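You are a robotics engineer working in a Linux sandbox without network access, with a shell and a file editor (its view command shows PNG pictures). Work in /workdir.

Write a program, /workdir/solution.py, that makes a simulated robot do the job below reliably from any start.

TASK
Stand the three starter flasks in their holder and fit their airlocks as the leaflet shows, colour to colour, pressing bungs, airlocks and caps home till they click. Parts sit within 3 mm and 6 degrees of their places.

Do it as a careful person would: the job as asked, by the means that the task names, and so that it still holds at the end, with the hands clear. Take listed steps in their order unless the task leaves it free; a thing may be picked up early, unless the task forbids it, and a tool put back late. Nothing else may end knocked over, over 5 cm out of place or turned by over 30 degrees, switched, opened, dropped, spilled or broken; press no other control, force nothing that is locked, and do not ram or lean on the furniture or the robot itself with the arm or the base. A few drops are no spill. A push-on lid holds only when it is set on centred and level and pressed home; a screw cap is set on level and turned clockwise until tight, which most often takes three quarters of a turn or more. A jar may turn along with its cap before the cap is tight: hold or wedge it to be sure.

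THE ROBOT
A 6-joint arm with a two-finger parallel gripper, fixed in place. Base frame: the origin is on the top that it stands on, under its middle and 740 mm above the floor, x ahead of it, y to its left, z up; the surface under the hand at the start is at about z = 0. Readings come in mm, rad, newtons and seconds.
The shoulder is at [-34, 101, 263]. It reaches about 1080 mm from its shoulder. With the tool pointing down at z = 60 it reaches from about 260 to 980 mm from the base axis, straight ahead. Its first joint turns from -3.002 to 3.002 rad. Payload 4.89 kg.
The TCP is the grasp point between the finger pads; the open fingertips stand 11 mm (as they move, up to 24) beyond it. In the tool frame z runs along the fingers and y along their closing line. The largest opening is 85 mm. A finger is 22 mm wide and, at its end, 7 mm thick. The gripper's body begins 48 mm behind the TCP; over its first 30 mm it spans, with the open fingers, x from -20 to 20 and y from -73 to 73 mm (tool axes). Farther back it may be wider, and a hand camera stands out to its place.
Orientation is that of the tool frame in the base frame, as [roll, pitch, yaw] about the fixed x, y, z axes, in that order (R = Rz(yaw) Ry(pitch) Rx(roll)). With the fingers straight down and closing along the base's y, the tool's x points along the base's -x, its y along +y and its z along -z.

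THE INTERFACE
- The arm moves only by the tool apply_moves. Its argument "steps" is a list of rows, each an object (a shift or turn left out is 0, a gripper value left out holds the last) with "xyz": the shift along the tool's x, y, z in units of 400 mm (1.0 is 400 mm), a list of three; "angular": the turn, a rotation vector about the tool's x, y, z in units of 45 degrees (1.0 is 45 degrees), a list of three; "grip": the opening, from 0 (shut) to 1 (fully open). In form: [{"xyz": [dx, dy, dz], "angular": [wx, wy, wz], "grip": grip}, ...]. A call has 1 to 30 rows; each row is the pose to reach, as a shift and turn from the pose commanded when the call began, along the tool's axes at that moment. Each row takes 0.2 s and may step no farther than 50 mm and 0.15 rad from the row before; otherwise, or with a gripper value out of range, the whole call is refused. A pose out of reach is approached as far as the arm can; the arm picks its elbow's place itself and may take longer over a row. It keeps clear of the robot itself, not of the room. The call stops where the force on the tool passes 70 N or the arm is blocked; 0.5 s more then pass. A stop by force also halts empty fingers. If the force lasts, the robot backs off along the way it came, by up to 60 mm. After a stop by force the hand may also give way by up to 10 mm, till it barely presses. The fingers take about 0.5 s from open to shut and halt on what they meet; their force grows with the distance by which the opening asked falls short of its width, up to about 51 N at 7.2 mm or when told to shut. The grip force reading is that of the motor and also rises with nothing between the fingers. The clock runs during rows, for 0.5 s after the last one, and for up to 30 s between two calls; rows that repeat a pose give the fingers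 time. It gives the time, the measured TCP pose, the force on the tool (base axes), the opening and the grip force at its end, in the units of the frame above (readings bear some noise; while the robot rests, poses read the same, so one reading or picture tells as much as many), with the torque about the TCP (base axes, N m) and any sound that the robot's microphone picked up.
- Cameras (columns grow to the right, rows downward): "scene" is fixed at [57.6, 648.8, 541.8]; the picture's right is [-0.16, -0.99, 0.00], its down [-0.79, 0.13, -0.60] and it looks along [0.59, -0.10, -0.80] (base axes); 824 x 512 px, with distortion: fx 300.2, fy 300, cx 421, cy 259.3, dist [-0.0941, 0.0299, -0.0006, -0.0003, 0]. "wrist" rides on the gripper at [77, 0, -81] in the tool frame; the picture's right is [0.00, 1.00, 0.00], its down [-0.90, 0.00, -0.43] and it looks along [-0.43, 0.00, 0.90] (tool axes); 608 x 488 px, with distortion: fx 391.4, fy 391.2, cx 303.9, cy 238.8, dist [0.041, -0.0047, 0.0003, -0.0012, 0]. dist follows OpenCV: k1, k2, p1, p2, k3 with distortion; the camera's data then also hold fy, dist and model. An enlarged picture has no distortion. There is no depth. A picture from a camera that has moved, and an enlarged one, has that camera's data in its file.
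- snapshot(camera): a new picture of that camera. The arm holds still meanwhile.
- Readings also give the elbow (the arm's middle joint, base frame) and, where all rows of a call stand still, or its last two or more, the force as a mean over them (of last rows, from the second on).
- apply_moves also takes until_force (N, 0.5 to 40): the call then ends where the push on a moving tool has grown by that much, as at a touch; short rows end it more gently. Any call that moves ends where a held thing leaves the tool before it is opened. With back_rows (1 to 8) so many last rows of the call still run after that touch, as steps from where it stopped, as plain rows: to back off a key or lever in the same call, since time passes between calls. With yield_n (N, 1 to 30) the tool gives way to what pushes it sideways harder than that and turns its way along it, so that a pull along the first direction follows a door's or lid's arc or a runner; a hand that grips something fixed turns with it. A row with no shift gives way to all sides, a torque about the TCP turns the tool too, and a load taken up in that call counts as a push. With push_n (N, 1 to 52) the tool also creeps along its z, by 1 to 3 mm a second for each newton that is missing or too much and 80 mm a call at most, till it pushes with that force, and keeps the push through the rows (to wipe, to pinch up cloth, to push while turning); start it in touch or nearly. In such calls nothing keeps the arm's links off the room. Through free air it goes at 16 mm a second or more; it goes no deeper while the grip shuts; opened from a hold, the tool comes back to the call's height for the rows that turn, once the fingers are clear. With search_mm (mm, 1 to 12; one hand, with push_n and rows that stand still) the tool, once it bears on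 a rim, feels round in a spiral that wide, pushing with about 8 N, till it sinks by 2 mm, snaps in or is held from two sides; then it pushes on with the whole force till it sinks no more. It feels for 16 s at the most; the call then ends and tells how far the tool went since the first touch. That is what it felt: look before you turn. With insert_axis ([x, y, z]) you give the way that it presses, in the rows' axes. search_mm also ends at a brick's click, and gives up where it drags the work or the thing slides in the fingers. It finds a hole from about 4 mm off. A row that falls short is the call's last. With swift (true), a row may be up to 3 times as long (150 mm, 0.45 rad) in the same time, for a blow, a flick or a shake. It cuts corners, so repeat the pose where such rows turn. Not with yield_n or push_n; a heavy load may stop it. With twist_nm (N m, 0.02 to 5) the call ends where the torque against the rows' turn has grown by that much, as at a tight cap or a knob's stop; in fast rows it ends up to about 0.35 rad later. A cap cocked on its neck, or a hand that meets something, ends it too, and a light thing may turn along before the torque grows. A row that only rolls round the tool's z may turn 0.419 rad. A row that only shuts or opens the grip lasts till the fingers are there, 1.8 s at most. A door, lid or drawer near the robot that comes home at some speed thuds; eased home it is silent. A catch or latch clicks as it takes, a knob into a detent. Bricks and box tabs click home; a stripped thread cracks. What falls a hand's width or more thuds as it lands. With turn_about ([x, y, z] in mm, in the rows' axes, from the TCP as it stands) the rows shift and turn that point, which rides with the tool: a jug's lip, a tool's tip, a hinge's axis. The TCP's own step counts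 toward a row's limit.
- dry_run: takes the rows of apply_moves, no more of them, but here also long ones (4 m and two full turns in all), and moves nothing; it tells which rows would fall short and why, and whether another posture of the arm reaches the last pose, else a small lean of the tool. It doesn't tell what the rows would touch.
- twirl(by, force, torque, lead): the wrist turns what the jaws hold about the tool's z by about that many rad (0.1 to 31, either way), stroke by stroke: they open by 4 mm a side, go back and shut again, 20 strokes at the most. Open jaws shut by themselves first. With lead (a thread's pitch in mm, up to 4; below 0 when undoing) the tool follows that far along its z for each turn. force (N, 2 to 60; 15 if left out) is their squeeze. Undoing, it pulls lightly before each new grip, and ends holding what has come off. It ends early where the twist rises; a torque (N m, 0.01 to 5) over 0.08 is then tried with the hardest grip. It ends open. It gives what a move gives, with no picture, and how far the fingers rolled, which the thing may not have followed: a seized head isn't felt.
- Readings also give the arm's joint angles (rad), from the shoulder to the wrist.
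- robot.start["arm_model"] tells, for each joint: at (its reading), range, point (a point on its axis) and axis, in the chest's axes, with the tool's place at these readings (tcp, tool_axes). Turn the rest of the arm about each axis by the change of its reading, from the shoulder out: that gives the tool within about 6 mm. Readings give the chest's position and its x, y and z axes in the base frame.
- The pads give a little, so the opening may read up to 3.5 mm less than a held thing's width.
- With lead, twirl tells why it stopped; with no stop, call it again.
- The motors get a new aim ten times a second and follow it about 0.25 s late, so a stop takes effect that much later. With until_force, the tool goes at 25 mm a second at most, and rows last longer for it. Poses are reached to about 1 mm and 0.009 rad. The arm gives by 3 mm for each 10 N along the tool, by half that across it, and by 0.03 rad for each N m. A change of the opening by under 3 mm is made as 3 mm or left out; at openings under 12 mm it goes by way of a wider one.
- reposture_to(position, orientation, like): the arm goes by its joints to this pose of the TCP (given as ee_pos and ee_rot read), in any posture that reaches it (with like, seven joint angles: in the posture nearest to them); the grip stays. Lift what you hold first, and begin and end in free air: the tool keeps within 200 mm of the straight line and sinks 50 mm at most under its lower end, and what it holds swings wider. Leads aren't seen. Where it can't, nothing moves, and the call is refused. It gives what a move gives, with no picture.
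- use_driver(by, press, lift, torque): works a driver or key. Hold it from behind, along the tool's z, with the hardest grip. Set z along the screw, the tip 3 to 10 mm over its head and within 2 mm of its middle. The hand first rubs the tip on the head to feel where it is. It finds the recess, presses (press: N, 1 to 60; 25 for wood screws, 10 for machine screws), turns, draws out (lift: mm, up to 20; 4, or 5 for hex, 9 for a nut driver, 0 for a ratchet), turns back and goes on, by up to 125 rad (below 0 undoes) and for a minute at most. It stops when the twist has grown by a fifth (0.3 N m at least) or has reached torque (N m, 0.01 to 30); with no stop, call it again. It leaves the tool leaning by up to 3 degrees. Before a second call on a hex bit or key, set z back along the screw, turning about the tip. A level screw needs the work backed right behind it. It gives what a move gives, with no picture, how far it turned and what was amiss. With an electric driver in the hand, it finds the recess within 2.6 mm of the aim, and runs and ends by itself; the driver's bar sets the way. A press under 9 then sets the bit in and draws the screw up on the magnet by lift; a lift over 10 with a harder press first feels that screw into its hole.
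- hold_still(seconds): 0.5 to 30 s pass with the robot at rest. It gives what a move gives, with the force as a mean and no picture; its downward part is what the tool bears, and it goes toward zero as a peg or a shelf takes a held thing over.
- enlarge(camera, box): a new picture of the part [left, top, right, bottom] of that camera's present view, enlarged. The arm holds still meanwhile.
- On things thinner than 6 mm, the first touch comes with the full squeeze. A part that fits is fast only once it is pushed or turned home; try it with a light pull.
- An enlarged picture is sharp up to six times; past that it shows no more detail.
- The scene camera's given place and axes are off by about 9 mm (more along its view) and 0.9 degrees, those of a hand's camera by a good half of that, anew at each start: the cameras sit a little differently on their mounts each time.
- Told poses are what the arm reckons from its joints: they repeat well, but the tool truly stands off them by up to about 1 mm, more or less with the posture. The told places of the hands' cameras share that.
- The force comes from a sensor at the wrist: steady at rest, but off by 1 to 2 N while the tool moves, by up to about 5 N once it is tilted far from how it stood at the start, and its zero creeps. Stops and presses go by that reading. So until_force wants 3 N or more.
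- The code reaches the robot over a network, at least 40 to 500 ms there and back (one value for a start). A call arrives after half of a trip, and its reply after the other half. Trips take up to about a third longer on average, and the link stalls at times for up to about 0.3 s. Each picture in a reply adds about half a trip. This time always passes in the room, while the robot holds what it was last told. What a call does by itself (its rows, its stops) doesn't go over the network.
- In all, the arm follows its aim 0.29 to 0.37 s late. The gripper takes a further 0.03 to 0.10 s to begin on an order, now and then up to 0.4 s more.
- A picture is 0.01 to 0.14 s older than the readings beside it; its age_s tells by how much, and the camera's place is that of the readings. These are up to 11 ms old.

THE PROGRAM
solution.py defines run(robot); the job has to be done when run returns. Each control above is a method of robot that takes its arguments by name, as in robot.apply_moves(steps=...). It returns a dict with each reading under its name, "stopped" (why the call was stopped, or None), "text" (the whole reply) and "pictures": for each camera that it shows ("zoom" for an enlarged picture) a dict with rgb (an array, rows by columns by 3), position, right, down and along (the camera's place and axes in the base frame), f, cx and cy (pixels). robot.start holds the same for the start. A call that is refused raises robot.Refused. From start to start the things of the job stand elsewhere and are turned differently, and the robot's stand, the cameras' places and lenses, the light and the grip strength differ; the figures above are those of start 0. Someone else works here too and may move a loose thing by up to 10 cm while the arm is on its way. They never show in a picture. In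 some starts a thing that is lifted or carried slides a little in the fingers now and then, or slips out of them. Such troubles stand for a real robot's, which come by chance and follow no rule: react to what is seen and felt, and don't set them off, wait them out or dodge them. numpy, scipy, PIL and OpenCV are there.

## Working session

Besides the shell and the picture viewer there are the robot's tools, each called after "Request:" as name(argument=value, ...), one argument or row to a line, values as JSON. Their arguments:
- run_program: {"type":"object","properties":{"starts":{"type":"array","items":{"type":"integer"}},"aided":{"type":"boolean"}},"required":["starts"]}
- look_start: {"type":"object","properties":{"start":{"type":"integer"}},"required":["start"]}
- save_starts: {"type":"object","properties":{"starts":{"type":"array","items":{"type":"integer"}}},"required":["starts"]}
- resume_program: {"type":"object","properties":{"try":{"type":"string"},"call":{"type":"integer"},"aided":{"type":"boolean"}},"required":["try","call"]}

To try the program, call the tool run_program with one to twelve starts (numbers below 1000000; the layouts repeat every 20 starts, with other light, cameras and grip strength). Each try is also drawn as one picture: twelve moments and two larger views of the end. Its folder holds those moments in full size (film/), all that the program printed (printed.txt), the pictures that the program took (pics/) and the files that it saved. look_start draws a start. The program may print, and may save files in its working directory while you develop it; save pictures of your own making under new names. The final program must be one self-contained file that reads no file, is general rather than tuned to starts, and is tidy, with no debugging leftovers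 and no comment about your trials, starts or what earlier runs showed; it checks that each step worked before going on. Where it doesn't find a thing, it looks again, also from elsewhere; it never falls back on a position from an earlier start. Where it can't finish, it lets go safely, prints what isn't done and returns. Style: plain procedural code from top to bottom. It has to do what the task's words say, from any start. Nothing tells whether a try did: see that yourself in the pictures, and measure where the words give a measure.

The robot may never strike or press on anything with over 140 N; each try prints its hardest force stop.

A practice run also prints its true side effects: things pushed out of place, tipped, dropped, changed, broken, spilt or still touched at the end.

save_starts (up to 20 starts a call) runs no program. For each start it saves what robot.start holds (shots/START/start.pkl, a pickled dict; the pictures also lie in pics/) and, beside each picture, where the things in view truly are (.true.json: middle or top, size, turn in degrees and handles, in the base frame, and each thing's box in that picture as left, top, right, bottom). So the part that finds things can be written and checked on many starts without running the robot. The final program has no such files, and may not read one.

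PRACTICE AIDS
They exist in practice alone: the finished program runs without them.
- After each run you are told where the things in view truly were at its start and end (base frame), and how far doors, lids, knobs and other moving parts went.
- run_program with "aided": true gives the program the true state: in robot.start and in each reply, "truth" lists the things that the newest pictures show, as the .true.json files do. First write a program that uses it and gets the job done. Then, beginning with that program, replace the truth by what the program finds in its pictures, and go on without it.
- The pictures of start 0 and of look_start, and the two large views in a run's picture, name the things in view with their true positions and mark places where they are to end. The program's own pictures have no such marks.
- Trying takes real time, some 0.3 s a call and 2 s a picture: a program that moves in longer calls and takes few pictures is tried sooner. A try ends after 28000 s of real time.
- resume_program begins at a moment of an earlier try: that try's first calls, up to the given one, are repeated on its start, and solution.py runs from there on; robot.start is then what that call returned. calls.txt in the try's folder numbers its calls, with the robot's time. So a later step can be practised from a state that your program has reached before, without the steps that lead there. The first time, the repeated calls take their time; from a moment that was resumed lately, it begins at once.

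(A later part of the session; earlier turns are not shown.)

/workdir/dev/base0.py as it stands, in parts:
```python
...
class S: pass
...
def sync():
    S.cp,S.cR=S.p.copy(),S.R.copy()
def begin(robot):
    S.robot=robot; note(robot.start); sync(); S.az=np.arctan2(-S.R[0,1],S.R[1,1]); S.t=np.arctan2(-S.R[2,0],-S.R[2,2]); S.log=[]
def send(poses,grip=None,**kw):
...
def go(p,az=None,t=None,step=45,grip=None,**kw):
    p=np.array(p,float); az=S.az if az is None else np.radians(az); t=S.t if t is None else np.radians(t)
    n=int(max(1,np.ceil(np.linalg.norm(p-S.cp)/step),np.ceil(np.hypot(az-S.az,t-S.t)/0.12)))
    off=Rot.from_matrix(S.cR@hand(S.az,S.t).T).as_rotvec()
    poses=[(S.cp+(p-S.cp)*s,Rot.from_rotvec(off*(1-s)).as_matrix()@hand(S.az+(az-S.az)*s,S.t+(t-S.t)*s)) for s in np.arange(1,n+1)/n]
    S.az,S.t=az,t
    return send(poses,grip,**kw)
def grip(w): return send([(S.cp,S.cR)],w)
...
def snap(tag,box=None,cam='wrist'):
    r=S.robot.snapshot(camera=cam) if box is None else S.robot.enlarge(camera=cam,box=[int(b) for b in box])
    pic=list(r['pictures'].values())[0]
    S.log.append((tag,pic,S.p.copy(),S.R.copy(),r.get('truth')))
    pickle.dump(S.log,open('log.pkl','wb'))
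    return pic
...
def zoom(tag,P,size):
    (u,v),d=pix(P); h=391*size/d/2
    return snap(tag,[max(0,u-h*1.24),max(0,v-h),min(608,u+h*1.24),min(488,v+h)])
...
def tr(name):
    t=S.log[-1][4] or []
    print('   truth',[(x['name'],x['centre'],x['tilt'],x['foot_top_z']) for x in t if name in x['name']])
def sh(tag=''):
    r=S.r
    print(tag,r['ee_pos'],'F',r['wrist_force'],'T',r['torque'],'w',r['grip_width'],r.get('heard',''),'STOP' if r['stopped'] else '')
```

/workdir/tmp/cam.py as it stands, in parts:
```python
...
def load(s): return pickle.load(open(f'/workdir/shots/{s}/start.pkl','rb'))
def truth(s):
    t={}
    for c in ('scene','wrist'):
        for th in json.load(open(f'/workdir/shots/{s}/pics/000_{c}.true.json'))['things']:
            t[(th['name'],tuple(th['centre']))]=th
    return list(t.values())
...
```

```bash
cd /workdir; ls runs/011_start8/pics; python3 - <<'E'
import pickle,cv2,numpy as np
L=pickle.load(open('runs/011_start8/log.pkl','rb'))
ims=[l[1]['rgb'][:,:,::-1] for l in L[-2:]]
print([i.shape for i in ims])
h=min(i.shape[0] for i in ims)
cv2.imwrite('tmp/a.png',np.hstack([i[:h] for i in ims]))
E
python3 - <<'E'
import sys; sys.path.insert(0,'/workdir/tmp')
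from cam import *
for s in range(20):
    for t in truth(s):
        if 'banded' in t['name'] and (t['centre'][2]!=17): print(s,t['name'],t['centre'],t['tilt'],t['foot_top_z'])
E
```

```text
038_wrist.json
038_wrist.png
041_wrist.json
041_wrist.png
045_zoom.json
045_zoom.png
046_zoom.json
046_zoom.png
[(486, 608, 3), (486, 608, 3)]
0 blue banded airlock [197.0, 612.0, 25.0] 92 [6.0, 45.0]
1 yellow banded airlock [805.0, -349.0, 22.0] 97 [-4.0, 48.0]
2 yellow banded airlock [363.0, -172.0, 35.0] 106 [3.0, 68.0]
3 blue banded airlock [193.0, 609.0, 25.0] 93 [6.0, 45.0]
4 yellow banded airlock [659.0, -248.0, 25.0] 92 [6.0, 44.0]
6 red banded airlock [125.0, 655.0, 26.0] 93 [6.0, 45.0]
11 yellow banded airlock [242.0, 538.0, 26.0] 73 [-8.0, 60.0]
11 blue banded airlock [167.0, 626.0, 24.0] 99 [-4.0, 51.0]
14 red banded airlock [164.0, 646.0, 25.0] 93 [2.0, 49.0]
15 yellow banded airlock [231.0, 630.0, 25.0] 93 [2.0, 49.0]
18 yellow banded airlock [-35.0, 832.0, 55.0] 4 [6.0, 103.0]
19 yellow banded airlock [107.0, 470.0, 23.0] 97 [0.0, 46.0]
19 blue banded airlock [204.0, 668.0, 25.0] 93 [2.0, 49.0]
```

View /workdir/tmp/a.png

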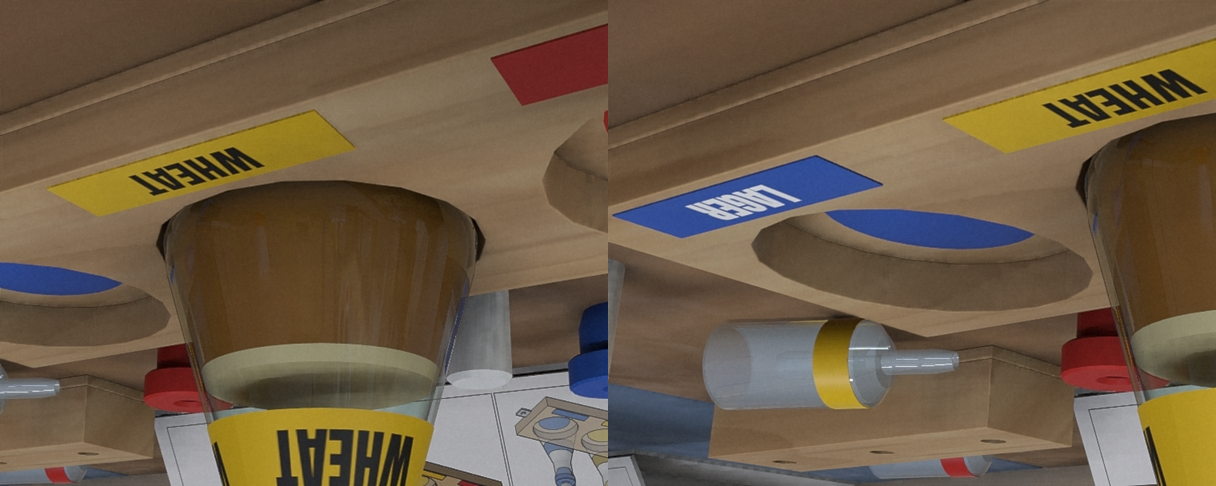

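```bash
cd /workdir; cat > dev/e3.py <<'E'
def run(robot):
    begin(robot)
    B=np.array([243.35,539.8,0])
    go(B+[0,-107,200],90,0,grip=0)
    for dx,dy in ((0,0),(0,15),(0,28),(20,0),(30,0),(0,53),(120,20)):
        go(B+[dx,dy-107,60]); go(B+[dx,dy-107,15],step=5,until_force=5); sh('down %s %s'%(dx,dy)); go(B+[dx,dy-107,60])
E
cat dev/base0.py dev/e3.py > solution.py
```

```text
(no output)
```

Request:
resume_program(
  try="009_start8",
  call=13,
)

```text
start 8: the program ran to its end; ended at 54 s after 22 calls; force stops 0; side effects: none; picture: runs/012_start8/film.png
truly, at the start (base frame, mm): red taped flask middle [380.0, 250.0, 70.0], turned 128.0 degrees; white airlock bell middle [459.0, 624.0, 21.0], turned -138.0 degrees; yellow taped flask middle [367.0, 503.0, 70.0], turned -70.0 degrees; white airlock bell middle [254.0, 796.0, 21.0], turned -71.0 degrees; blue taped flask middle [162.0, 291.0, 70.0], turned 110.0 degrees; white airlock bell middle [156.0, 526.0, 21.0], turned -86.0 degrees; red bung middle [140.0, 661.0, 16.0], turned 129.0 degrees; red banded airlock middle [-9.0, 883.0, 17.0], turned 166.0 degrees; red dust cap middle [62.0, 650.0, 6.0], turned 88.0 degrees; yellow bung middle [469.0, 899.0, 16.0], turned 46.0 degrees; yellow banded airlock middle [161.0, 779.0, 17.0], turned 161.0 degrees; yellow dust cap middle [413.0, 823.0, 6.0], turned -69.0 degrees; blue bung middle [83.0, 494.0, 16.0], turned -35.0 degrees; blue banded airlock middle [422.0, 728.0, 17.0], turned -93.0 degrees; blue dust cap middle [376.0, 642.0, 6.0], turned 82.0 degrees; airlock leaflet middle [-80.0, 572.0, 133.0], turned 89.0 degrees
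truly, at the end (base frame, mm): red taped flask middle [380.0, 250.0, 70.0], turned 128.0 degrees; white airlock bell middle [459.0, 624.0, 21.0], turned -138.0 degrees; yellow taped flask middle [244.0, 545.0, 79.0], turned -73.0 degrees; white airlock bell middle [254.0, 796.0, 21.0], turned -71.0 degrees; blue taped flask middle [162.0, 291.0, 70.0], turned 110.0 degrees; white airlock bell middle [156.0, 526.0, 21.0], turned -86.0 degrees; red bung middle [140.0, 661.0, 16.0], turned 129.0 degrees; red banded airlock middle [-9.0, 883.0, 17.0], turned 166.0 degrees; red dust cap middle [62.0, 650.0, 6.0], turned 88.0 degrees; yellow bung middle [469.0, 899.0, 16.0], turned 46.0 degrees; yellow banded airlock middle [161.0, 779.0, 17.0], turned 161.0 degrees; yellow dust cap middle [413.0, 823.0, 6.0], turned -69.0 degrees; blue bung middle [83.0, 494.0, 16.0], turned -35.0 degrees; blue banded airlock middle [422.0, 728.0, 17.0], turned -93.0 degrees; blue dust cap middle [376.0, 642.0, 6.0], turned 82.0 degrees
down 0 0 [243.5, 433.3, 29.8] F [0.7, -0.4, 2.0] T [0.07, 0.08, 0.0] w 0.0  STOP
down 0 15 [243.6, 447.3, 29.7] F [0.7, -0.1, 0.7] T [0.03, 0.1, 0.02] w 0.0  STOP
down 0 28 [243.1, 460.9, 29.7] F [0.8, -0.2, 2.3] T [0.05, 0.07, 0.01] w 0.0  STOP
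down 20 0 [264.2, 432.9, 29.8] F [0.3, -0.1, 1.3] T [0.01, 0.03, 0.01] w 0.0  STOP
down 30 0 [273.0, 433.3, 29.8] F [0.3, -0.6, 1.5] T [0.08, 0.07, -0.01] w 0.0  STOP
down 0 53 [242.5, 484.9, 45.6] F [0.5, -0.3, 1.5] T [0.08, 0.08, 0.0] w 0.0  STOP
down 120 20 [363.7, 453.0, 23.7] F [0.1, -0.8, 1.3] T [0.1, 0.06, 0.0] w 0.0  STOP
```

```bash
cd /workdir; cat > dev/e3.py <<'E'
def run(robot):
    begin(robot)
    B=np.array([243.35,539.8,0])
    go(B+[0,0,250],90,0,grip=0)
    out=[]
    for dx in (0,31,33,35,37,39,41,-31,-33,-35,-37,-39,-41):
        go(B+[dx,0,52]); go(B+[dx,0,20],step=5,until_force=4); print(dx,np.round(S.p-B-[0,0,23.7],1),S.r['wrist_force']); go(B+[dx,0,52])
    for dy in (29,31,33,35,37,-29,-31,-33,-35,-37):
        go(B+[0,dy,52]); go(B+[0,dy,20],step=5,until_force=4); print(dy,np.round(S.p-B-[0,0,23.7],1),S.r['wrist_force']); go(B+[0,dy,52])
E
cat dev/base0.py dev/e3.py > solution.py
```

```text
(no output)
```

Request:
resume_program(
  try="009_start8",
  call=1,
)

```text
start 8: the program ran to its end; ended at 100 s after 70 calls; force stops 1, the hardest at 70 N; side effects: none; picture: runs/013_start8/film.png
truly, at the start (base frame, mm): red taped flask middle [380.0, 250.0, 70.0], turned 128.0 degrees; white airlock bell middle [459.0, 624.0, 21.0], turned -138.0 degrees; yellow taped flask middle [367.0, 503.0, 70.0], turned -70.0 degrees; white airlock bell middle [254.0, 796.0, 21.0], turned -71.0 degrees; blue taped flask middle [162.0, 291.0, 70.0], turned 110.0 degrees; white airlock bell middle [156.0, 526.0, 21.0], turned -86.0 degrees; red bung middle [140.0, 661.0, 16.0], turned 129.0 degrees; red banded airlock middle [-9.0, 883.0, 17.0], turned 166.0 degrees; red dust cap middle [62.0, 650.0, 6.0], turned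 88.0 degrees; yellow bung middle [469.0, 899.0, 16.0], turned 46.0 degrees; yellow banded airlock middle [161.0, 779.0, 17.0], turned 161.0 degrees; yellow dust cap middle [413.0, 823.0, 6.0], turned -69.0 degrees; blue bung middle [83.0, 494.0, 16.0], turned -35.0 degrees; blue banded airlock middle [422.0, 728.0, 17.0], turned -93.0 degrees; blue dust cap middle [376.0, 642.0, 6.0], turned 82.0 degrees; airlock leaflet middle [-80.0, 572.0, 133.0], turned 89.0 degrees
truly, at the end (base frame, mm): red taped flask middle [380.0, 250.0, 70.0], turned 128.0 degrees; white airlock bell middle [459.0, 624.0, 21.0], turned -138.0 degrees; yellow taped flask middle [367.0, 503.0, 70.0], turned -70.0 degrees; white airlock bell middle [254.0, 796.0, 21.0], turned -71.0 degrees; blue taped flask middle [162.0, 291.0, 70.0], turned 110.0 degrees; white airlock bell middle [156.0, 526.0, 21.0], turned -86.0 degrees; red bung middle [140.0, 661.0, 16.0], turned 129.0 degrees; red banded airlock middle [-9.0, 883.0, 17.0], turned 166.0 degrees; red dust cap middle [62.0, 650.0, 6.0], turned 88.0 degrees; yellow bung middle [469.0, 899.0, 16.0], turned 46.0 degrees; yellow banded airlock middle [161.0, 779.0, 17.0], turned 161.0 degrees; yellow dust cap middle [413.0, 823.0, 6.0], turned -69.0 degrees; blue banded airlock middle [422.0, 728.0, 17.0], turned -93.0 degrees; blue dust cap middle [376.0, 642.0, 6.0], turned 82.0 degrees; airlock leaflet middle [-80.0, 572.0, 133.0], turned 89.0 degrees; airlock stand middle [78.0, 845.0, 18.0], turned 90.0 degrees
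0 [0.2 0.4 6.1] [0.7, -0.5, 1.6]
31 [31.5  0.2  5.9] [0.5, 0.2, 1.1]
33 [31.5 -0.1 10.7] [-2.5, -0.5, -1.3]
35 [36.3  0.  16.2] [0.4, 0.1, 2.1]
37 [36.5 -0.2 16.2] [0.2, -0.5, 0.9]
39 [38.5  0.5 20.8] [-2.1, -0.4, -0.1]
41 [41.7  0.  22.1] [0.3, 0.1, 0.7]
-31 [-31.   -0.4   6. ] [0.4, -0.3, 2.0]
-33 [-32.5   0.3  11.9] [0.4, -0.1, 0.4]
-35 [-35.2   0.4  16. ] [-0.6, -1.1, 3.3]
-37 [-37.2   0.2  16.1] [0.2, 0.0, 1.7]
-39 [-39.   -0.6  16.3] [0.4, -0.3, 1.9]
-41 [-40.8  -0.3  22.1] [0.6, -0.5, 1.1]
29 [ 0.5 29.2  6.1] [0.1, -0.4, 1.9]
31 [-0.3 30.9  6.1] [0.7, -0.1, 1.2]
33 [ 0.1 33.   5.9] [1.1, -0.6, 2.0]
35 [ 0.2 35.1 21.8] [1.0, -0.2, 1.4]
37 [-0.5 36.5 21.8] [0.7, 0.1, 1.2]
-29 [  0.1 -28.7   5.8] [0.3, -0.5, 1.6]
-31 [ -0.  -30.9   6. ] [0.2, 0.4, 1.5]
-33 [ -0.2 -32.8   6.2] [0.4, -0.2, 2.0]
-35 [  0.7 -35.3  21.9] [1.1, 0.1, 1.9]
-37 [ -0.2 -36.9  22.1] [0.2, -0.2, 1.8]
```

```bash
cd /workdir; cat > dev/e3.py <<'E'
def run(robot):
    begin(robot)
    B=np.array([244.0,539.8,0])
    for az in range(90,140,4):
        go(B+[0,0,153],az,0); go(B+[0,0,128],step=5,until_force=6); print(az,np.round(S.p-B,1),S.r['wrist_force'],S.r['torque']); go(B+[0,0,153])
    snap('x'); tr('yellow taped')
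E
cat dev/base0.py dev/e3.py > solution.py
```

```text
(no output)
```

Request:
resume_program(
  try="009_start8",
  call=9,
  aided=true,
)

```text
start 8: the program ran to its end; ended at 62 s after 40 calls; force stops 0; side effects: st flask yellow is still touched; picture: runs/014_start8/film.png
truly, at the start (base frame, mm): red taped flask middle [380.0, 250.0, 70.0], turned 128.0 degrees; white airlock bell middle [459.0, 624.0, 21.0], turned -138.0 degrees; yellow taped flask middle [367.0, 503.0, 70.0], turned -70.0 degrees; white airlock bell middle [254.0, 796.0, 21.0], turned -71.0 degrees; blue taped flask middle [162.0, 291.0, 70.0], turned 110.0 degrees; white airlock bell middle [156.0, 526.0, 21.0], turned -86.0 degrees; red bung middle [140.0, 661.0, 16.0], turned 129.0 degrees; red banded airlock middle [-9.0, 883.0, 17.0], turned 166.0 degrees; red dust cap middle [62.0, 650.0, 6.0], turned 88.0 degrees; yellow bung middle [469.0, 899.0, 16.0], turned 46.0 degrees; yellow banded airlock middle [161.0, 779.0, 17.0], turned 161.0 degrees; yellow dust cap middle [413.0, 823.0, 6.0], turned -69.0 degrees; blue bung middle [83.0, 494.0, 16.0], turned -35.0 degrees; blue banded airlock middle [422.0, 728.0, 17.0], turned -93.0 degrees; blue dust cap middle [376.0, 642.0, 6.0], turned 82.0 degrees; airlock leaflet middle [-80.0, 572.0, 133.0], turned 89.0 degrees
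truly, at the end (base frame, mm): red taped flask middle [380.0, 250.0, 70.0], turned 128.0 degrees; white airlock bell middle [459.0, 624.0, 21.0], turned -138.0 degrees; yellow taped flask middle [243.0, 541.0, 90.0], turned -24.0 degrees; white airlock bell middle [254.0, 796.0, 21.0], turned -71.0 degrees; blue taped flask middle [162.0, 291.0, 70.0], turned 110.0 degrees; white airlock bell middle [156.0, 526.0, 21.0], turned -86.0 degrees; red bung middle [140.0, 661.0, 16.0], turned 129.0 degrees; red banded airlock middle [-9.0, 883.0, 17.0], turned 166.0 degrees; red dust cap middle [62.0, 650.0, 6.0], turned 88.0 degrees; yellow bung middle [469.0, 899.0, 16.0], turned 46.0 degrees; yellow banded airlock middle [161.0, 779.0, 17.0], turned 161.0 degrees; yellow dust cap middle [413.0, 823.0, 6.0], turned -69.0 degrees; blue bung middle [83.0, 494.0, 16.0], turned -35.0 degrees; blue banded airlock middle [422.0, 728.0, 17.0], turned -93.0 degrees; blue dust cap middle [376.0, 642.0, 6.0], turned 82.0 degrees; airlock leaflet middle [-80.0, 572.0, 133.0], turned 89.0 degrees
90 [-1.000e-01 -2.000e-01  1.463e+02] [0.5, -0.5, -1.1] [0.12, 0.04, 0.02]
94 [ -0.4  -0.2 147.2] [0.5, -1.0, -2.2] [0.1, 0.03, 0.0]
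98 [ 2.00e-01 -1.00e-01  1.46e+02] [1.0, -0.2, -2.0] [-0.03, -0.01, -0.01]
102 [  0.3   0.4 146.2] [0.7, -0.6, -1.8] [0.06, -0.02, 0.0]
106 [ -0.4   0.4 146.1] [0.6, 0.0, -1.3] [0.01, 0.03, 0.03]
110 [ -0.5   0.5 146.2] [0.4, 0.5, -1.4] [0.07, 0.02, 0.01]
114 [  0.5  -0.3 146.1] [-0.1, 1.4, -1.4] [0.17, 0.07, 0.03]
118 [ -0.7   0.3 145.8] [-0.1, 0.7, -1.9] [0.27, 0.05, 0.05]
122 [ 0.00e+00 -1.00e-01  1.46e+02] [0.4, 1.0, -1.8] [0.19, 0.11, 0.03]
126 [ -0.4   0.4 146.2] [0.3, 0.8, -2.3] [0.17, 0.16, 0.01]
130 [  0.3  -0.3 146.4] [-0.4, -0.3, -1.7] [0.11, -0.02, 0.0]
134 [ 2.000e-01 -1.000e-01  1.459e+02] [0.8, -0.4, -1.7] [0.15, 0.11, 0.01]
138 [  0.6  -0.6 145.7] [1.6, -0.5, -1.8] [0.01, 0.09, -0.01]
   truth [('yellow taped flask', [243.0, 541.0, 90.0], 1, [19.0, 160.0])]
```

```bash
cd /workdir; ls runs/00[2-8]*/pics | head -120; python3 - <<'E'
import pickle
L=pickle.load(open('/workdir/runs/007_start8/log.pkl','rb'))
print([l[0] for l in L])
E
```

```text
runs/002_start1/pics:
000_scene.json
000_scene.png
000_wrist.json
000_wrist.png

runs/003_start12/pics:
000_scene.json
000_scene.png
000_wrist.json
000_wrist.png
001_zoom.json
001_zoom.png
002_zoom.json
002_zoom.png
003_zoom.json
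003_zoom.png
004_zoom.json
004_zoom.png
005_zoom.json
005_zoom.png
006_zoom.json
006_zoom.png

runs/004_start13/pics:
000_scene.json
000_scene.png
000_wrist.json
000_wrist.png
004_wrist.json
004_wrist.png
005_zoom.json
005_zoom.png
008_zoom.json
008_zoom.png
011_zoom.json
011_zoom.png

runs/007_start8/pics:
000_scene.json
000_scene.png
000_wrist.json
000_wrist.png
004_wrist.json
004_wrist.png
007_wrist.json
007_wrist.png
010_wrist.json
010_wrist.png
012_wrist.json
012_wrist.png
015_wrist.json
015_wrist.png
017_wrist.json
017_wrist.png
018_zoom.json
018_zoom.png
022_zoom.json
022_zoom.png
025_zoom.json
025_zoom.png
027_zoom.json
027_zoom.png
030_zoom.json
030_zoom.png
032_zoom.json
032_zoom.png
035_zoom.json
035_zoom.png
037_zoom.json
037_zoom.png
040_zoom.json
040_zoom.png
043_zoom.json
043_zoom.png
046_zoom.json
046_zoom.png

runs/008_start8/pics:
000_scene.json
000_scene.png
000_wrist.json
000_wrist.png
['holder', 'holder', 'holder', 'holder', 'holder', 'holder', 'holder', 'bung', 'bung', 'cap', 'cap', 'bell', 'bell', 'air', 'air', 'flask', 'flask']
```

```bash
cd /workdir; python3 - <<'E'
import cv2,numpy as np,glob
fs=sorted(glob.glob('runs/003_start12/pics/*zoom.png'))
for f in fs: print(f,cv2.imread(f).shape)
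ims=[cv2.resize(cv2.imread(f),(620,400)) for f in fs]
cv2.imwrite('tmp/a.png',np.vstack([np.hstack(ims[:3]),np.hstack(ims[3:6])]))
E
```

```text
runs/003_start12/pics/001_zoom.png (511, 824, 3)
runs/003_start12/pics/002_zoom.png (511, 824, 3)
runs/003_start12/pics/003_zoom.png (511, 824, 3)
runs/003_start12/pics/004_zoom.png (511, 824, 3)
runs/003_start12/pics/005_zoom.png (511, 824, 3)
runs/003_start12/pics/006_zoom.png (511, 824, 3)
```

View /workdir/tmp/a.png

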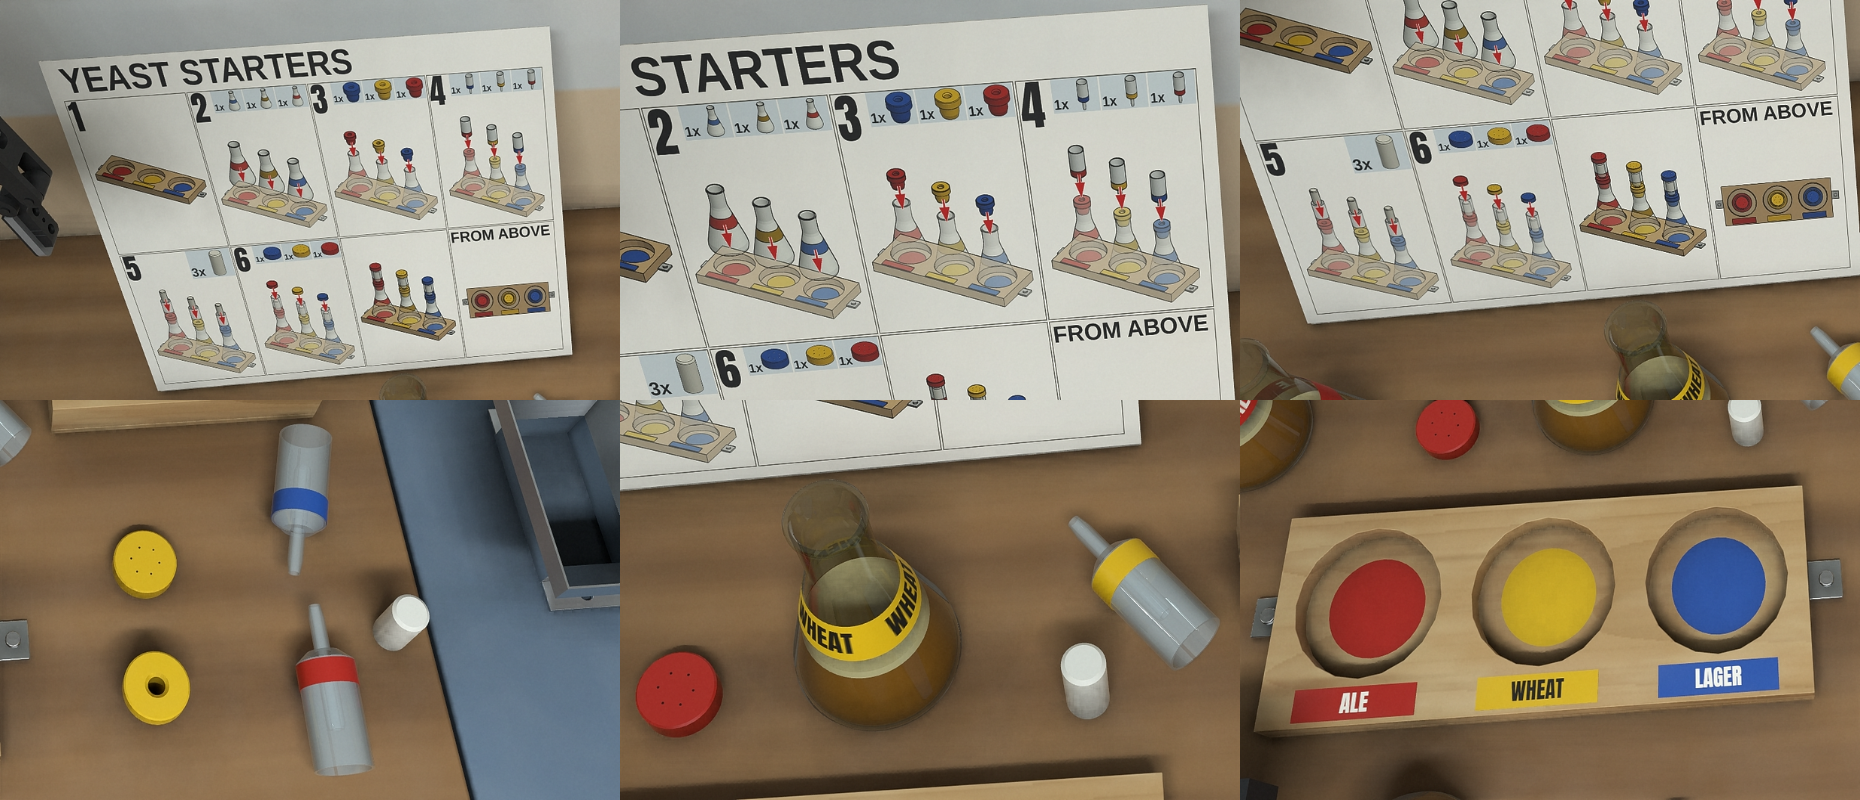

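```bash
cd /workdir; cat > dev/e3.py <<'E'
np.set_printoptions(suppress=True)
def run(robot):
    begin(robot)
    B=np.array([243.6,539.8,0])
    go(B+[0,0,153],90,0); go(B+[0,0,128],step=5,until_force=6); sh('touch')
    for f in (20,35,52):
        send([(S.cp,S.cR)]*8,push_n=f); sh('push %d'%f); sync()
    snap('x'); tr('yellow taped')
    go(B+[0,0,200]); 
    for dy in (-107,107):
        go(B+[0,dy,200]); go(B+[0,dy,160]); go(B+[0,dy,128],step=5,until_force=6); sh('other pocket')
        snap('x'); tr('yellow taped'); go(B+[0,dy,200])
    go(B+[0,0,200]); go(B+[0,0,150]); grip(60); snap('x'); tr('yellow taped'); go(B+[0,0,260]); snap('x'); tr('yellow taped')
    go([380,250,260],90,0); go([380,250,134]); grip(0); sh('red'); go([380,250,200]); go([300,380,200]); go(B+[0,-107,200]); go(B+[0,-107,160]); go(B+[0,-107,128],step=5,until_force=6); sh('red down')
    snap('x'); tr('red taped')
E
cat dev/base0.py dev/e3.py > solution.py
```

```text
(no output)
```

Request:
resume_program(
  try="009_start8",
  call=9,
  aided=true,
)

```text
start 8: the program ran to its end; ended at 57 s after 32 calls; force stops 0; side effects: st flask red is still touched; picture: runs/015_start8/film.png
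truly, at the start (base frame, mm): red taped flask middle [380.0, 250.0, 70.0], turned 128.0 degrees; white airlock bell middle [459.0, 624.0, 21.0], turned -138.0 degrees; yellow taped flask middle [367.0, 503.0, 70.0], turned -70.0 degrees; white airlock bell middle [254.0, 796.0, 21.0], turned -71.0 degrees; blue taped flask middle [162.0, 291.0, 70.0], turned 110.0 degrees; white airlock bell middle [156.0, 526.0, 21.0], turned -86.0 degrees; red bung middle [140.0, 661.0, 16.0], turned 129.0 degrees; red banded airlock middle [-9.0, 883.0, 17.0], turned 166.0 degrees; red dust cap middle [62.0, 650.0, 6.0], turned 88.0 degrees; yellow bung middle [469.0, 899.0, 16.0], turned 46.0 degrees; yellow banded airlock middle [161.0, 779.0, 17.0], turned 161.0 degrees; yellow dust cap middle [413.0, 823.0, 6.0], turned -69.0 degrees; blue bung middle [83.0, 494.0, 16.0], turned -35.0 degrees; blue banded airlock middle [422.0, 728.0, 17.0], turned -93.0 degrees; blue dust cap middle [376.0, 642.0, 6.0], turned 82.0 degrees; airlock leaflet middle [-80.0, 572.0, 133.0], turned 89.0 degrees
truly, at the end (base frame, mm): red taped flask middle [244.0, 433.0, 76.0], turned 128.0 degrees; white airlock bell middle [459.0, 624.0, 21.0], turned -138.0 degrees; yellow taped flask middle [241.0, 543.0, 78.0], turned -78.0 degrees; white airlock bell middle [254.0, 796.0, 21.0], turned -71.0 degrees; blue taped flask middle [162.0, 291.0, 70.0], turned 110.0 degrees; white airlock bell middle [156.0, 526.0, 21.0], turned -86.0 degrees; red bung middle [140.0, 661.0, 16.0], turned 129.0 degrees; red banded airlock middle [-9.0, 883.0, 17.0], turned 166.0 degrees; red dust cap middle [62.0, 650.0, 6.0], turned 88.0 degrees; yellow bung middle [469.0, 899.0, 16.0], turned 46.0 degrees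; yellow banded airlock middle [161.0, 779.0, 17.0], turned 161.0 degrees; yellow dust cap middle [413.0, 823.0, 6.0], turned -69.0 degrees; blue bung middle [83.0, 494.0, 16.0], turned -35.0 degrees; blue banded airlock middle [422.0, 728.0, 17.0], turned -93.0 degrees; blue dust cap middle [376.0, 642.0, 6.0], turned 82.0 degrees; airlock leaflet middle [-80.0, 572.0, 133.0], turned 89.0 degrees
touch [243.1, 539.5, 147.0] F [1.5, -1.5, -1.3] T [0.04, 0.03, -0.01] w 35.1  STOP
push 20 [244.3, 539.8, 146.2] F [0.9, -4.8, 17.8] T [-0.15, 0.13, 0.02] w 35.1  
push 35 [245.3, 540.8, 146.3] F [2.0, -6.4, 33.2] T [-0.1, 0.33, 0.14] w 35.1  
push 52 [242.8, 546.4, 133.7] F [-7.4, 8.5, 38.6] T [-0.05, -0.03, 0.18] w 34.8  
   truth [('yellow taped flask', [244.0, 544.0, 79.0], 4, [6.0, 152.0])]
other pocket [243.9, 426.6, 144.1] F [0.4, -0.3, -3.3] T [0.06, 0.07, 0.0] w 34.8  STOP
   truth [('yellow taped flask', [244.0, 424.0, 90.0], 4, [16.0, 163.0])]
other pocket [241.9, 647.3, 138.9] F [-0.1, 0.2, -2.1] T [0.16, 0.07, -0.01] w 34.8  STOP
   truth [('yellow taped flask', [242.0, 645.0, 84.0], 3, [12.0, 157.0])]
   truth [('yellow taped flask', [241.0, 543.0, 78.0], 5, [4.0, 153.0])]
   truth [('yellow taped flask', [241.0, 543.0, 78.0], 5, [4.0, 153.0])]
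red [379.5, 249.4, 135.5] F [-0.2, -0.8, 0.8] T [0.09, 0.1, 0.0] w 35.6  
red down [243.8, 432.5, 141.5] F [0.8, -0.2, -1.8] T [0.03, 0.11, 0.01] w 35.6  STOP
   truth [('red taped flask', [244.0, 433.0, 76.0], 0, [6.0, 146.0])]
```

```bash
cd /workdir; cat > dev/e3.py <<'E'
np.set_printoptions(suppress=True)
def run(robot):
    begin(robot)
    B=np.array([243.6,539.8,0])
    go(B+[0,0,200],90,0)
    for dy in (-106.8,106.8):
        go(B+[-dy*.005,dy,200]); go(B+[-dy*.005,dy,160]); go(B+[-dy*.005,dy,128],step=5,until_force=6); sh('other pocket')
        snap('x'); tr('yellow taped'); go(B+[0,dy,200])
    go([367,503,200]); go([367,503,128],step=5,until_force=6); grip(60); go([367,503,260])
    go([380,250,260],90,0); go([380,250,134]); grip(0); sh('red'); go([380,250,200]); go([300,380,200]); go(B+[0,0,200]); go(B+[0,0,160]); go(B+[0,0,128],step=5,until_force=6); sh('red down')
    snap('x'); tr('red taped'); go(B+[0,0,200]); go([300,380,200]); go([380,250,200]); go([380,250,128],step=5,until_force=6); grip(60); go([380,250,260]); go(B+[0,0,260],grip=0)
    for az in (30,45,60,120,135,150):
        d=np.array([np.cos(np.radians(az)),np.sin(np.radians(az)),0])
        go(B+[0,0,100],az)
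        for r in (31,-31):
            go(B+d*r+[0,0,52]); go(B+d*r+[0,0,20],step=5,until_force=4); print(az,r,np.round(S.p-B-[0,0,23.7],1)); go(B+d*r+[0,0,52])
E
cat dev/base0.py dev/e3.py > solution.py
```

```text
(no output)
```

Request:
resume_program(
  try="009_start8",
  call=9,
  aided=true,
)

```text
start 8: the program ran to its end; ended at 130 s after 73 calls; force stops 0; side effects: none; picture: runs/016_start8/film.png
truly, at the start (base frame, mm): red taped flask middle [380.0, 250.0, 70.0], turned 128.0 degrees; white airlock bell middle [459.0, 624.0, 21.0], turned -138.0 degrees; yellow taped flask middle [367.0, 503.0, 70.0], turned -70.0 degrees; white airlock bell middle [254.0, 796.0, 21.0], turned -71.0 degrees; blue taped flask middle [162.0, 291.0, 70.0], turned 110.0 degrees; white airlock bell middle [156.0, 526.0, 21.0], turned -86.0 degrees; red bung middle [140.0, 661.0, 16.0], turned 129.0 degrees; red banded airlock middle [-9.0, 883.0, 17.0], turned 166.0 degrees; red dust cap middle [62.0, 650.0, 6.0], turned 88.0 degrees; yellow bung middle [469.0, 899.0, 16.0], turned 46.0 degrees; yellow banded airlock middle [161.0, 779.0, 17.0], turned 161.0 degrees; yellow dust cap middle [413.0, 823.0, 6.0], turned -69.0 degrees; blue bung middle [83.0, 494.0, 16.0], turned -35.0 degrees; blue banded airlock middle [422.0, 728.0, 17.0], turned -93.0 degrees; blue dust cap middle [376.0, 642.0, 6.0], turned 82.0 degrees; airlock leaflet middle [-80.0, 572.0, 133.0], turned 89.0 degrees
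truly, at the end (base frame, mm): red taped flask middle [379.0, 250.0, 70.0], turned 128.0 degrees; white airlock bell middle [459.0, 624.0, 21.0], turned -138.0 degrees; yellow taped flask middle [367.0, 503.0, 70.0], turned -72.0 degrees; white airlock bell middle [254.0, 796.0, 21.0], turned -71.0 degrees; red bung middle [140.0, 661.0, 16.0], turned 129.0 degrees; red banded airlock middle [-9.0, 883.0, 17.0], turned 166.0 degrees; red dust cap middle [62.0, 650.0, 6.0], turned 88.0 degrees; yellow bung middle [469.0, 899.0, 16.0], turned 46.0 degrees; yellow banded airlock middle [161.0, 779.0, 17.0], turned 161.0 degrees; yellow dust cap middle [413.0, 823.0, 6.0], turned -69.0 degrees; blue banded airlock middle [422.0, 728.0, 17.0], turned -93.0 degrees; blue dust cap middle [376.0, 642.0, 6.0], turned 82.0 degrees; airlock leaflet middle [-80.0, 572.0, 133.0], turned 89.0 degrees; airlock stand middle [78.0, 845.0, 18.0], turned 90.0 degrees
other pocket [243.0, 433.1, 140.4] F [0.6, -0.1, -1.6] T [-0.06, -0.02, 0.03] w 35.1  STOP
   truth [('yellow taped flask', [243.0, 433.0, 76.0], 0, [6.0, 146.0])]
other pocket [243.1, 647.1, 142.2] F [0.6, 0.1, -0.9] T [0.03, 0.06, 0.02] w 35.1  STOP
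   truth [('yellow taped flask', [243.0, 648.0, 78.0], 0, [8.0, 149.0])]
red [379.9, 249.7, 133.9] F [-0.3, -0.1, 1.2] T [-0.01, 0.08, 0.01] w 35.6  
red down [243.5, 539.0, 145.8] F [0.4, -0.9, -1.8] T [0.18, 0.06, 0.0] w 35.6  STOP
   truth [('red taped flask', [244.0, 539.0, 82.0], 0, [12.0, 152.0])]
30 31 [27.5 15.2  6. ]
30 -31 [-26.8 -14.8   6. ]
45 31 [22.5 21.  11.9]
45 -31 [-22.  -21.7   6.1]
60 31 [15.2 26.6  5.9]
60 -31 [-15.4 -26.5   6. ]
120 31 [-14.7  26.3  17.7]
120 -31 [ 14.9 -25.7   6.1]
135 31 [-21.9  21.1  22. ]
135 -31 [ 21.4 -21.1  19.7]
150 31 [-26.7  14.1  19.2]
150 -31 [ 26.6 -15.2   5.9]
```

```bash
cd /workdir; cat > dev/e3.py <<'E'
np.set_printoptions(suppress=True)
def run(robot):
    begin(robot)
    B=np.array([243.35,539.8,0]); out=[]
    go([156,526,250],180,0,grip=40); go([156,526,48]); grip(0); sh('bell'); go([156,526,100])
    snap('x'); tr('bell')
    for k,h in ((0,7),(0,19.5),(-1,7),(1,7)):
        C=B+[-k*0.57,k*106.8,48+h]
        go(C+[0,0,30]); go(C)
        for a in range(0,360,15):
            d=np.array([np.cos(np.radians(a)),np.sin(np.radians(a)),0])
            go(C+d*27); go(C+d*39,step=3,until_force=3); f=np.array(S.r['wrist_force'])
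            out.append((k,h,a,S.p-C,f))
        print(k,h,[round(float(np.hypot(*o[3][:2])+10.75),1) for o in out[-24:]])
        go(C); go(C+[0,0,30])
    pickle.dump(out,open('probe.pkl','wb'))
E
cat dev/base0.py dev/e3.py > solution.py
```

```text
(no output)
```

Request:
resume_program(
  try="009_start8",
  call=1,
  aided=true,
)

```text
start 8: the program ran to its end; ended at 300 s after 213 calls; force stops 0; side effects: st bell blue is still touched; picture: runs/017_start8/film.png
truly, at the start (base frame, mm): red taped flask middle [380.0, 250.0, 70.0], turned 128.0 degrees; white airlock bell middle [459.0, 624.0, 21.0], turned -138.0 degrees; yellow taped flask middle [367.0, 503.0, 70.0], turned -70.0 degrees; white airlock bell middle [254.0, 796.0, 21.0], turned -71.0 degrees; blue taped flask middle [162.0, 291.0, 70.0], turned 110.0 degrees; white airlock bell middle [156.0, 526.0, 21.0], turned -86.0 degrees; red bung middle [140.0, 661.0, 16.0], turned 129.0 degrees; red banded airlock middle [-9.0, 883.0, 17.0], turned 166.0 degrees; red dust cap middle [62.0, 650.0, 6.0], turned 88.0 degrees; yellow bung middle [469.0, 899.0, 16.0], turned 46.0 degrees; yellow banded airlock middle [161.0, 779.0, 17.0], turned 161.0 degrees; yellow dust cap middle [413.0, 823.0, 6.0], turned -69.0 degrees; blue bung middle [83.0, 494.0, 16.0], turned -35.0 degrees; blue banded airlock middle [422.0, 728.0, 17.0], turned -93.0 degrees; blue dust cap middle [376.0, 642.0, 6.0], turned 82.0 degrees; airlock leaflet middle [-80.0, 572.0, 133.0], turned 89.0 degrees
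truly, at the end (base frame, mm): red taped flask middle [380.0, 250.0, 70.0], turned 128.0 degrees; white airlock bell middle [459.0, 624.0, 21.0], turned -138.0 degrees; yellow taped flask middle [369.0, 503.0, 70.0], turned -71.0 degrees; white airlock bell middle [254.0, 796.0, 21.0], turned -71.0 degrees; blue taped flask middle [162.0, 291.0, 70.0], turned 110.0 degrees; white airlock bell middle [243.0, 647.0, 58.0], turned -80.0 degrees; red bung middle [140.0, 661.0, 16.0], turned 129.0 degrees; red dust cap middle [62.0, 650.0, 6.0], turned 88.0 degrees; yellow bung middle [469.0, 899.0, 16.0], turned 46.0 degrees; yellow banded airlock middle [161.0, 779.0, 17.0], turned 161.0 degrees; yellow dust cap middle [413.0, 823.0, 6.0], turned -69.0 degrees; blue banded airlock middle [422.0, 728.0, 17.0], turned -93.0 degrees; blue dust cap middle [376.0, 642.0, 6.0], turned 82.0 degrees; airlock stand middle [78.0, 845.0, 18.0], turned 90.0 degrees; airlock leaflet middle [-80.0, 572.0, 133.0], turned 89.0 degrees; grain hopper middle [178.0, 1085.0, 50.0], turned 180.0 degrees
bell [156.7, 526.8, 47.5] F [0.3, -0.7, 1.4] T [0.07, 0.07, 0.0] w 22.1  
   truth [('white airlock bell', [459.0, 624.0, 21.0], 0, [0.0, 42.0]), ('white airlock bell', [254.0, 796.0, 21.0], 0, [0.0, 42.0]), ('white airlock bell', [156.0, 527.0, 73.0], 0, [52.0, 94.0])]
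0 7 [44.4, 45.7, 44.7, 42.3, 42.9, 45.4, 44.4, 45.7, 42.0, 40.3, 40.9, 43.6, 44.3, 45.6, 43.0, 41.3, 42.3, 45.5, 44.5, 44.5, 41.3, 41.3, 43.3, 46.0]
0 19.5 [44.7, 45.8, 45.9, 43.5, 43.6, 45.5, 44.7, 45.5, 42.0, 39.9, 40.8, 43.8, 44.3, 45.6, 43.8, 42.8, 43.5, 46.0, 44.6, 44.3, 41.7, 41.4, 44.0, 44.9]
-1 7 [43.4, 44.2, 48.1, 49.8, 47.9, 44.3, 42.9, 44.3, 42.3, 42.1, 45.1, 47.2, 45.5, 46.6, 46.3, 44.0, 44.3, 47.0, 46.0, 46.9, 49.5, 49.4, 49.0, 45.2]
1 7 [44.6, 45.7, 44.1, 43.4, 44.9, 46.8, 45.7, 47.1, 44.9, 43.1, 44.1, 45.1, 43.7, 45.2, 42.5, 41.4, 43.0, 44.4, 43.4, 43.7, 42.0, 41.9, 45.1, 45.9]
```

```bash
cd /workdir; cat > dev/e3.py <<'E'
np.set_printoptions(suppress=True)
def run(robot):
    begin(robot)
    B=np.array([243.9,539.5,0])
    go(B+[0,0,153],90,0)
    go(B+[0,0,153],0,0)
    out=[]
    for az in range(0,190,7):
        go(B+[0,0,151],az,0); go(B+[0,0,128],step=5,until_force=6); out.append(round(S.p[2]-134.2,1)); go(B+[0,0,151])
    print(out)
    go(B+[0,0,151],45,0); go(B+[0,0,128],step=5,until_force=6); sh('touch')
    for f in (20,30,38):
        for a in (0.5,-0.5):
            send([(S.cp,Rot.from_rotvec([0,0,a*(i+1)/8]).as_matrix()@S.cR) for i in range(8)],push_n=f); sh('twist %d'%f); sync()
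        snap('x'); tr('yellow taped')
E
cat dev/base0.py dev/e3.py > solution.py
```

```text
(no output)
```

Request:
resume_program(
  try="009_start8",
  call=9,
  aided=true,
)

```text
start 8: the program ran to its end; ended at 150 s after 97 calls; force stops 0; side effects: st flask yellow is still touched; picture: runs/018_start8/film.png
truly, at the start (base frame, mm): red taped flask middle [380.0, 250.0, 70.0], turned 128.0 degrees; white airlock bell middle [459.0, 624.0, 21.0], turned -138.0 degrees; yellow taped flask middle [367.0, 503.0, 70.0], turned -70.0 degrees; white airlock bell middle [254.0, 796.0, 21.0], turned -71.0 degrees; blue taped flask middle [162.0, 291.0, 70.0], turned 110.0 degrees; white airlock bell middle [156.0, 526.0, 21.0], turned -86.0 degrees; red bung middle [140.0, 661.0, 16.0], turned 129.0 degrees; red banded airlock middle [-9.0, 883.0, 17.0], turned 166.0 degrees; red dust cap middle [62.0, 650.0, 6.0], turned 88.0 degrees; yellow bung middle [469.0, 899.0, 16.0], turned 46.0 degrees; yellow banded airlock middle [161.0, 779.0, 17.0], turned 161.0 degrees; yellow dust cap middle [413.0, 823.0, 6.0], turned -69.0 degrees; blue bung middle [83.0, 494.0, 16.0], turned -35.0 degrees; blue banded airlock middle [422.0, 728.0, 17.0], turned -93.0 degrees; blue dust cap middle [376.0, 642.0, 6.0], turned 82.0 degrees; airlock leaflet middle [-80.0, 572.0, 133.0], turned 89.0 degrees
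truly, at the end (base frame, mm): red taped flask middle [380.0, 250.0, 70.0], turned 128.0 degrees; white airlock bell middle [459.0, 624.0, 21.0], turned -138.0 degrees; yellow taped flask middle [247.0, 546.0, 79.0], turned -99.0 degrees; white airlock bell middle [254.0, 796.0, 21.0], turned -71.0 degrees; blue taped flask middle [162.0, 291.0, 70.0], turned 110.0 degrees; white airlock bell middle [156.0, 526.0, 21.0], turned -86.0 degrees; red bung middle [140.0, 661.0, 16.0], turned 129.0 degrees; red banded airlock middle [-9.0, 883.0, 17.0], turned 166.0 degrees; yellow bung middle [469.0, 899.0, 16.0], turned 46.0 degrees; yellow banded airlock middle [161.0, 779.0, 17.0], turned 161.0 degrees; yellow dust cap middle [413.0, 823.0, 6.0], turned -69.0 degrees; blue bung middle [83.0, 494.0, 16.0], turned -35.0 degrees; blue banded airlock middle [422.0, 728.0, 17.0], turned -93.0 degrees; blue dust cap middle [376.0, 642.0, 6.0], turned 82.0 degrees; airlock leaflet middle [-80.0, 572.0, 133.0], turned 89.0 degrees; airlock stand middle [78.0, 845.0, 18.0], turned 90.0 degrees
[np.float64(12.1), np.float64(12.7), np.float64(11.9), np.float64(11.8), np.float64(12.5), np.float64(12.1), np.float64(11.7), np.float64(12.8), np.float64(12.6), np.float64(11.6), np.float64(12.4), np.float64(12.4), np.float64(11.8), np.float64(11.9), np.float64(11.5), np.float64(11.8), np.float64(11.6), np.float64(11.6), np.float64(11.6), np.float64(11.4), np.float64(11.4), np.float64(11.5), np.float64(11.1), np.float64(11.2), np.float64(11.1), np.float64(11.3), np.float64(11.3), np.float64(10.9)]
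touch [243.9, 539.2, 145.2] F [2.7, -0.8, -1.0] T [-0.08, -0.11, -0.03] w 34.8  STOP
twist 20 [243.4, 541.7, 143.5] F [0.5, 1.5, 15.6] T [-0.22, -0.07, -0.5] w 35.6  
twist 20 [244.6, 543.6, 141.6] F [1.1, 4.4, 15.4] T [0.03, -0.43, 0.67] w 35.9  
   truth [('yellow taped flask', [246.0, 543.0, 81.0], 4, [8.0, 154.0])]
twist 30 [244.4, 543.8, 136.2] F [-0.5, 6.2, 20.8] T [-0.06, -0.22, -0.75] w 35.6  
twist 30 [243.1, 544.2, 132.7] F [-4.6, 5.0, 25.0] T [-0.15, -0.91, 0.77] w 36.9  
   truth [('yellow taped flask', [247.0, 546.0, 80.0], 7, [4.0, 155.0])]
twist 38 [244.9, 543.0, 128.2] F [-0.1, -1.4, 33.6] T [-0.02, -0.25, -0.85] w 35.1  
twist 38 [243.7, 545.2, 126.6] F [-4.4, 5.9, 32.6] T [-0.15, -1.35, 1.36] w 36.4  
   truth [('yellow taped flask', [247.0, 546.0, 79.0], 6, [4.0, 155.0])]
```

```bash
cd /workdir; cat > dev/e3.py <<'E'
np.set_printoptions(suppress=True)
def run(robot):
    begin(robot)
    B=np.array([243.9,539.5,0])
    go(B+[0,0,153],90,0); go(B+[0,0,128],step=5,until_force=6); sh('touch'); grip(60); go(B+[0,0,200],45,0); snap('x'); tr('yellow taped')
    grip(27); go(B+[0,0,165],step=5,until_force=4); sh('top'); z=S.p[2]
    for d in range(3,25,3):
        go(B+[0,0,z-d]); sh('press %d'%d)
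        if S.r['stopped']: break
    go(B+[0,0,200]); snap('x'); tr('yellow taped')
E
cat dev/base0.py dev/e3.py > solution.py
```

```text
(no output)
```

Request:
resume_program(
  try="009_start8",
  call=9,
  aided=true,
)

```text
start 8: the program ran to its end; ended at 35 s after 17 calls; force stops 0; side effects: none; picture: runs/019_start8/film.png
truly, at the start (base frame, mm): red taped flask middle [380.0, 250.0, 70.0], turned 128.0 degrees; white airlock bell middle [459.0, 624.0, 21.0], turned -138.0 degrees; yellow taped flask middle [367.0, 503.0, 70.0], turned -70.0 degrees; white airlock bell middle [254.0, 796.0, 21.0], turned -71.0 degrees; blue taped flask middle [162.0, 291.0, 70.0], turned 110.0 degrees; white airlock bell middle [156.0, 526.0, 21.0], turned -86.0 degrees; red bung middle [140.0, 661.0, 16.0], turned 129.0 degrees; red banded airlock middle [-9.0, 883.0, 17.0], turned 166.0 degrees; red dust cap middle [62.0, 650.0, 6.0], turned 88.0 degrees; yellow bung middle [469.0, 899.0, 16.0], turned 46.0 degrees; yellow banded airlock middle [161.0, 779.0, 17.0], turned 161.0 degrees; yellow dust cap middle [413.0, 823.0, 6.0], turned -69.0 degrees; blue bung middle [83.0, 494.0, 16.0], turned -35.0 degrees; blue banded airlock middle [422.0, 728.0, 17.0], turned -93.0 degrees; blue dust cap middle [376.0, 642.0, 6.0], turned 82.0 degrees; airlock leaflet middle [-80.0, 572.0, 133.0], turned 89.0 degrees
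truly, at the end (base frame, mm): red taped flask middle [380.0, 250.0, 70.0], turned 128.0 degrees; white airlock bell middle [459.0, 624.0, 21.0], turned -138.0 degrees; yellow taped flask middle [245.0, 540.0, 82.0], turned -72.0 degrees; white airlock bell middle [254.0, 796.0, 21.0], turned -71.0 degrees; blue taped flask middle [162.0, 291.0, 70.0], turned 110.0 degrees; white airlock bell middle [156.0, 526.0, 21.0], turned -86.0 degrees; red bung middle [140.0, 661.0, 16.0], turned 129.0 degrees; red banded airlock middle [-9.0, 883.0, 17.0], turned 166.0 degrees; red dust cap middle [62.0, 650.0, 6.0], turned 88.0 degrees; yellow bung middle [469.0, 899.0, 16.0], turned 46.0 degrees; yellow banded airlock middle [161.0, 779.0, 17.0], turned 161.0 degrees; yellow dust cap middle [413.0, 823.0, 6.0], turned -69.0 degrees; blue bung middle [83.0, 494.0, 16.0], turned -35.0 degrees; blue banded airlock middle [422.0, 728.0, 17.0], turned -93.0 degrees; blue dust cap middle [376.0, 642.0, 6.0], turned 82.0 degrees; airlock leaflet middle [-80.0, 572.0, 133.0], turned 89.0 degrees
touch [244.1, 539.5, 146.3] F [1.1, -1.2, -0.9] T [0.16, 0.01, -0.01] w 35.1  STOP
   truth [('yellow taped flask', [244.0, 539.0, 82.0], 0, [12.0, 152.0])]
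top [242.9, 539.6, 175.7] F [0.5, -0.2, 1.5] T [-0.01, 0.06, 0.0] w 26.8  STOP
press 3 [243.9, 539.7, 175.4] F [-1.2, 0.8, 7.9] T [-0.06, 0.02, -0.05] w 26.8  
press 6 [244.4, 540.3, 175.5] F [-1.0, 0.1, 14.3] T [-0.08, 0.03, -0.04] w 27.3  
press 9 [244.6, 540.5, 175.4] F [0.2, -1.4, 20.9] T [-0.15, 0.02, -0.01] w 27.3  
press 12 [245.4, 541.1, 175.4] F [0.4, -1.8, 28.0] T [-0.2, 0.02, -0.04] w 27.6  
press 15 [246.3, 541.3, 175.3] F [0.5, -1.2, 31.4] T [-0.12, 0.16, -0.09] w 28.1  
press 18 [247.2, 541.8, 175.7] F [1.8, -3.5, 40.8] T [-0.16, 0.17, 0.01] w 26.0  
press 21 [247.0, 541.7, 175.6] F [1.6, -3.1, 47.1] T [-0.22, 0.24, 0.02] w 26.0  
press 24 [247.5, 542.4, 175.5] F [2.0, -3.8, 53.3] T [-0.24, 0.25, 0.0] w 26.5  
   truth [('yellow taped flask', [245.0, 540.0, 82.0], 1, [11.0, 153.0])]
```

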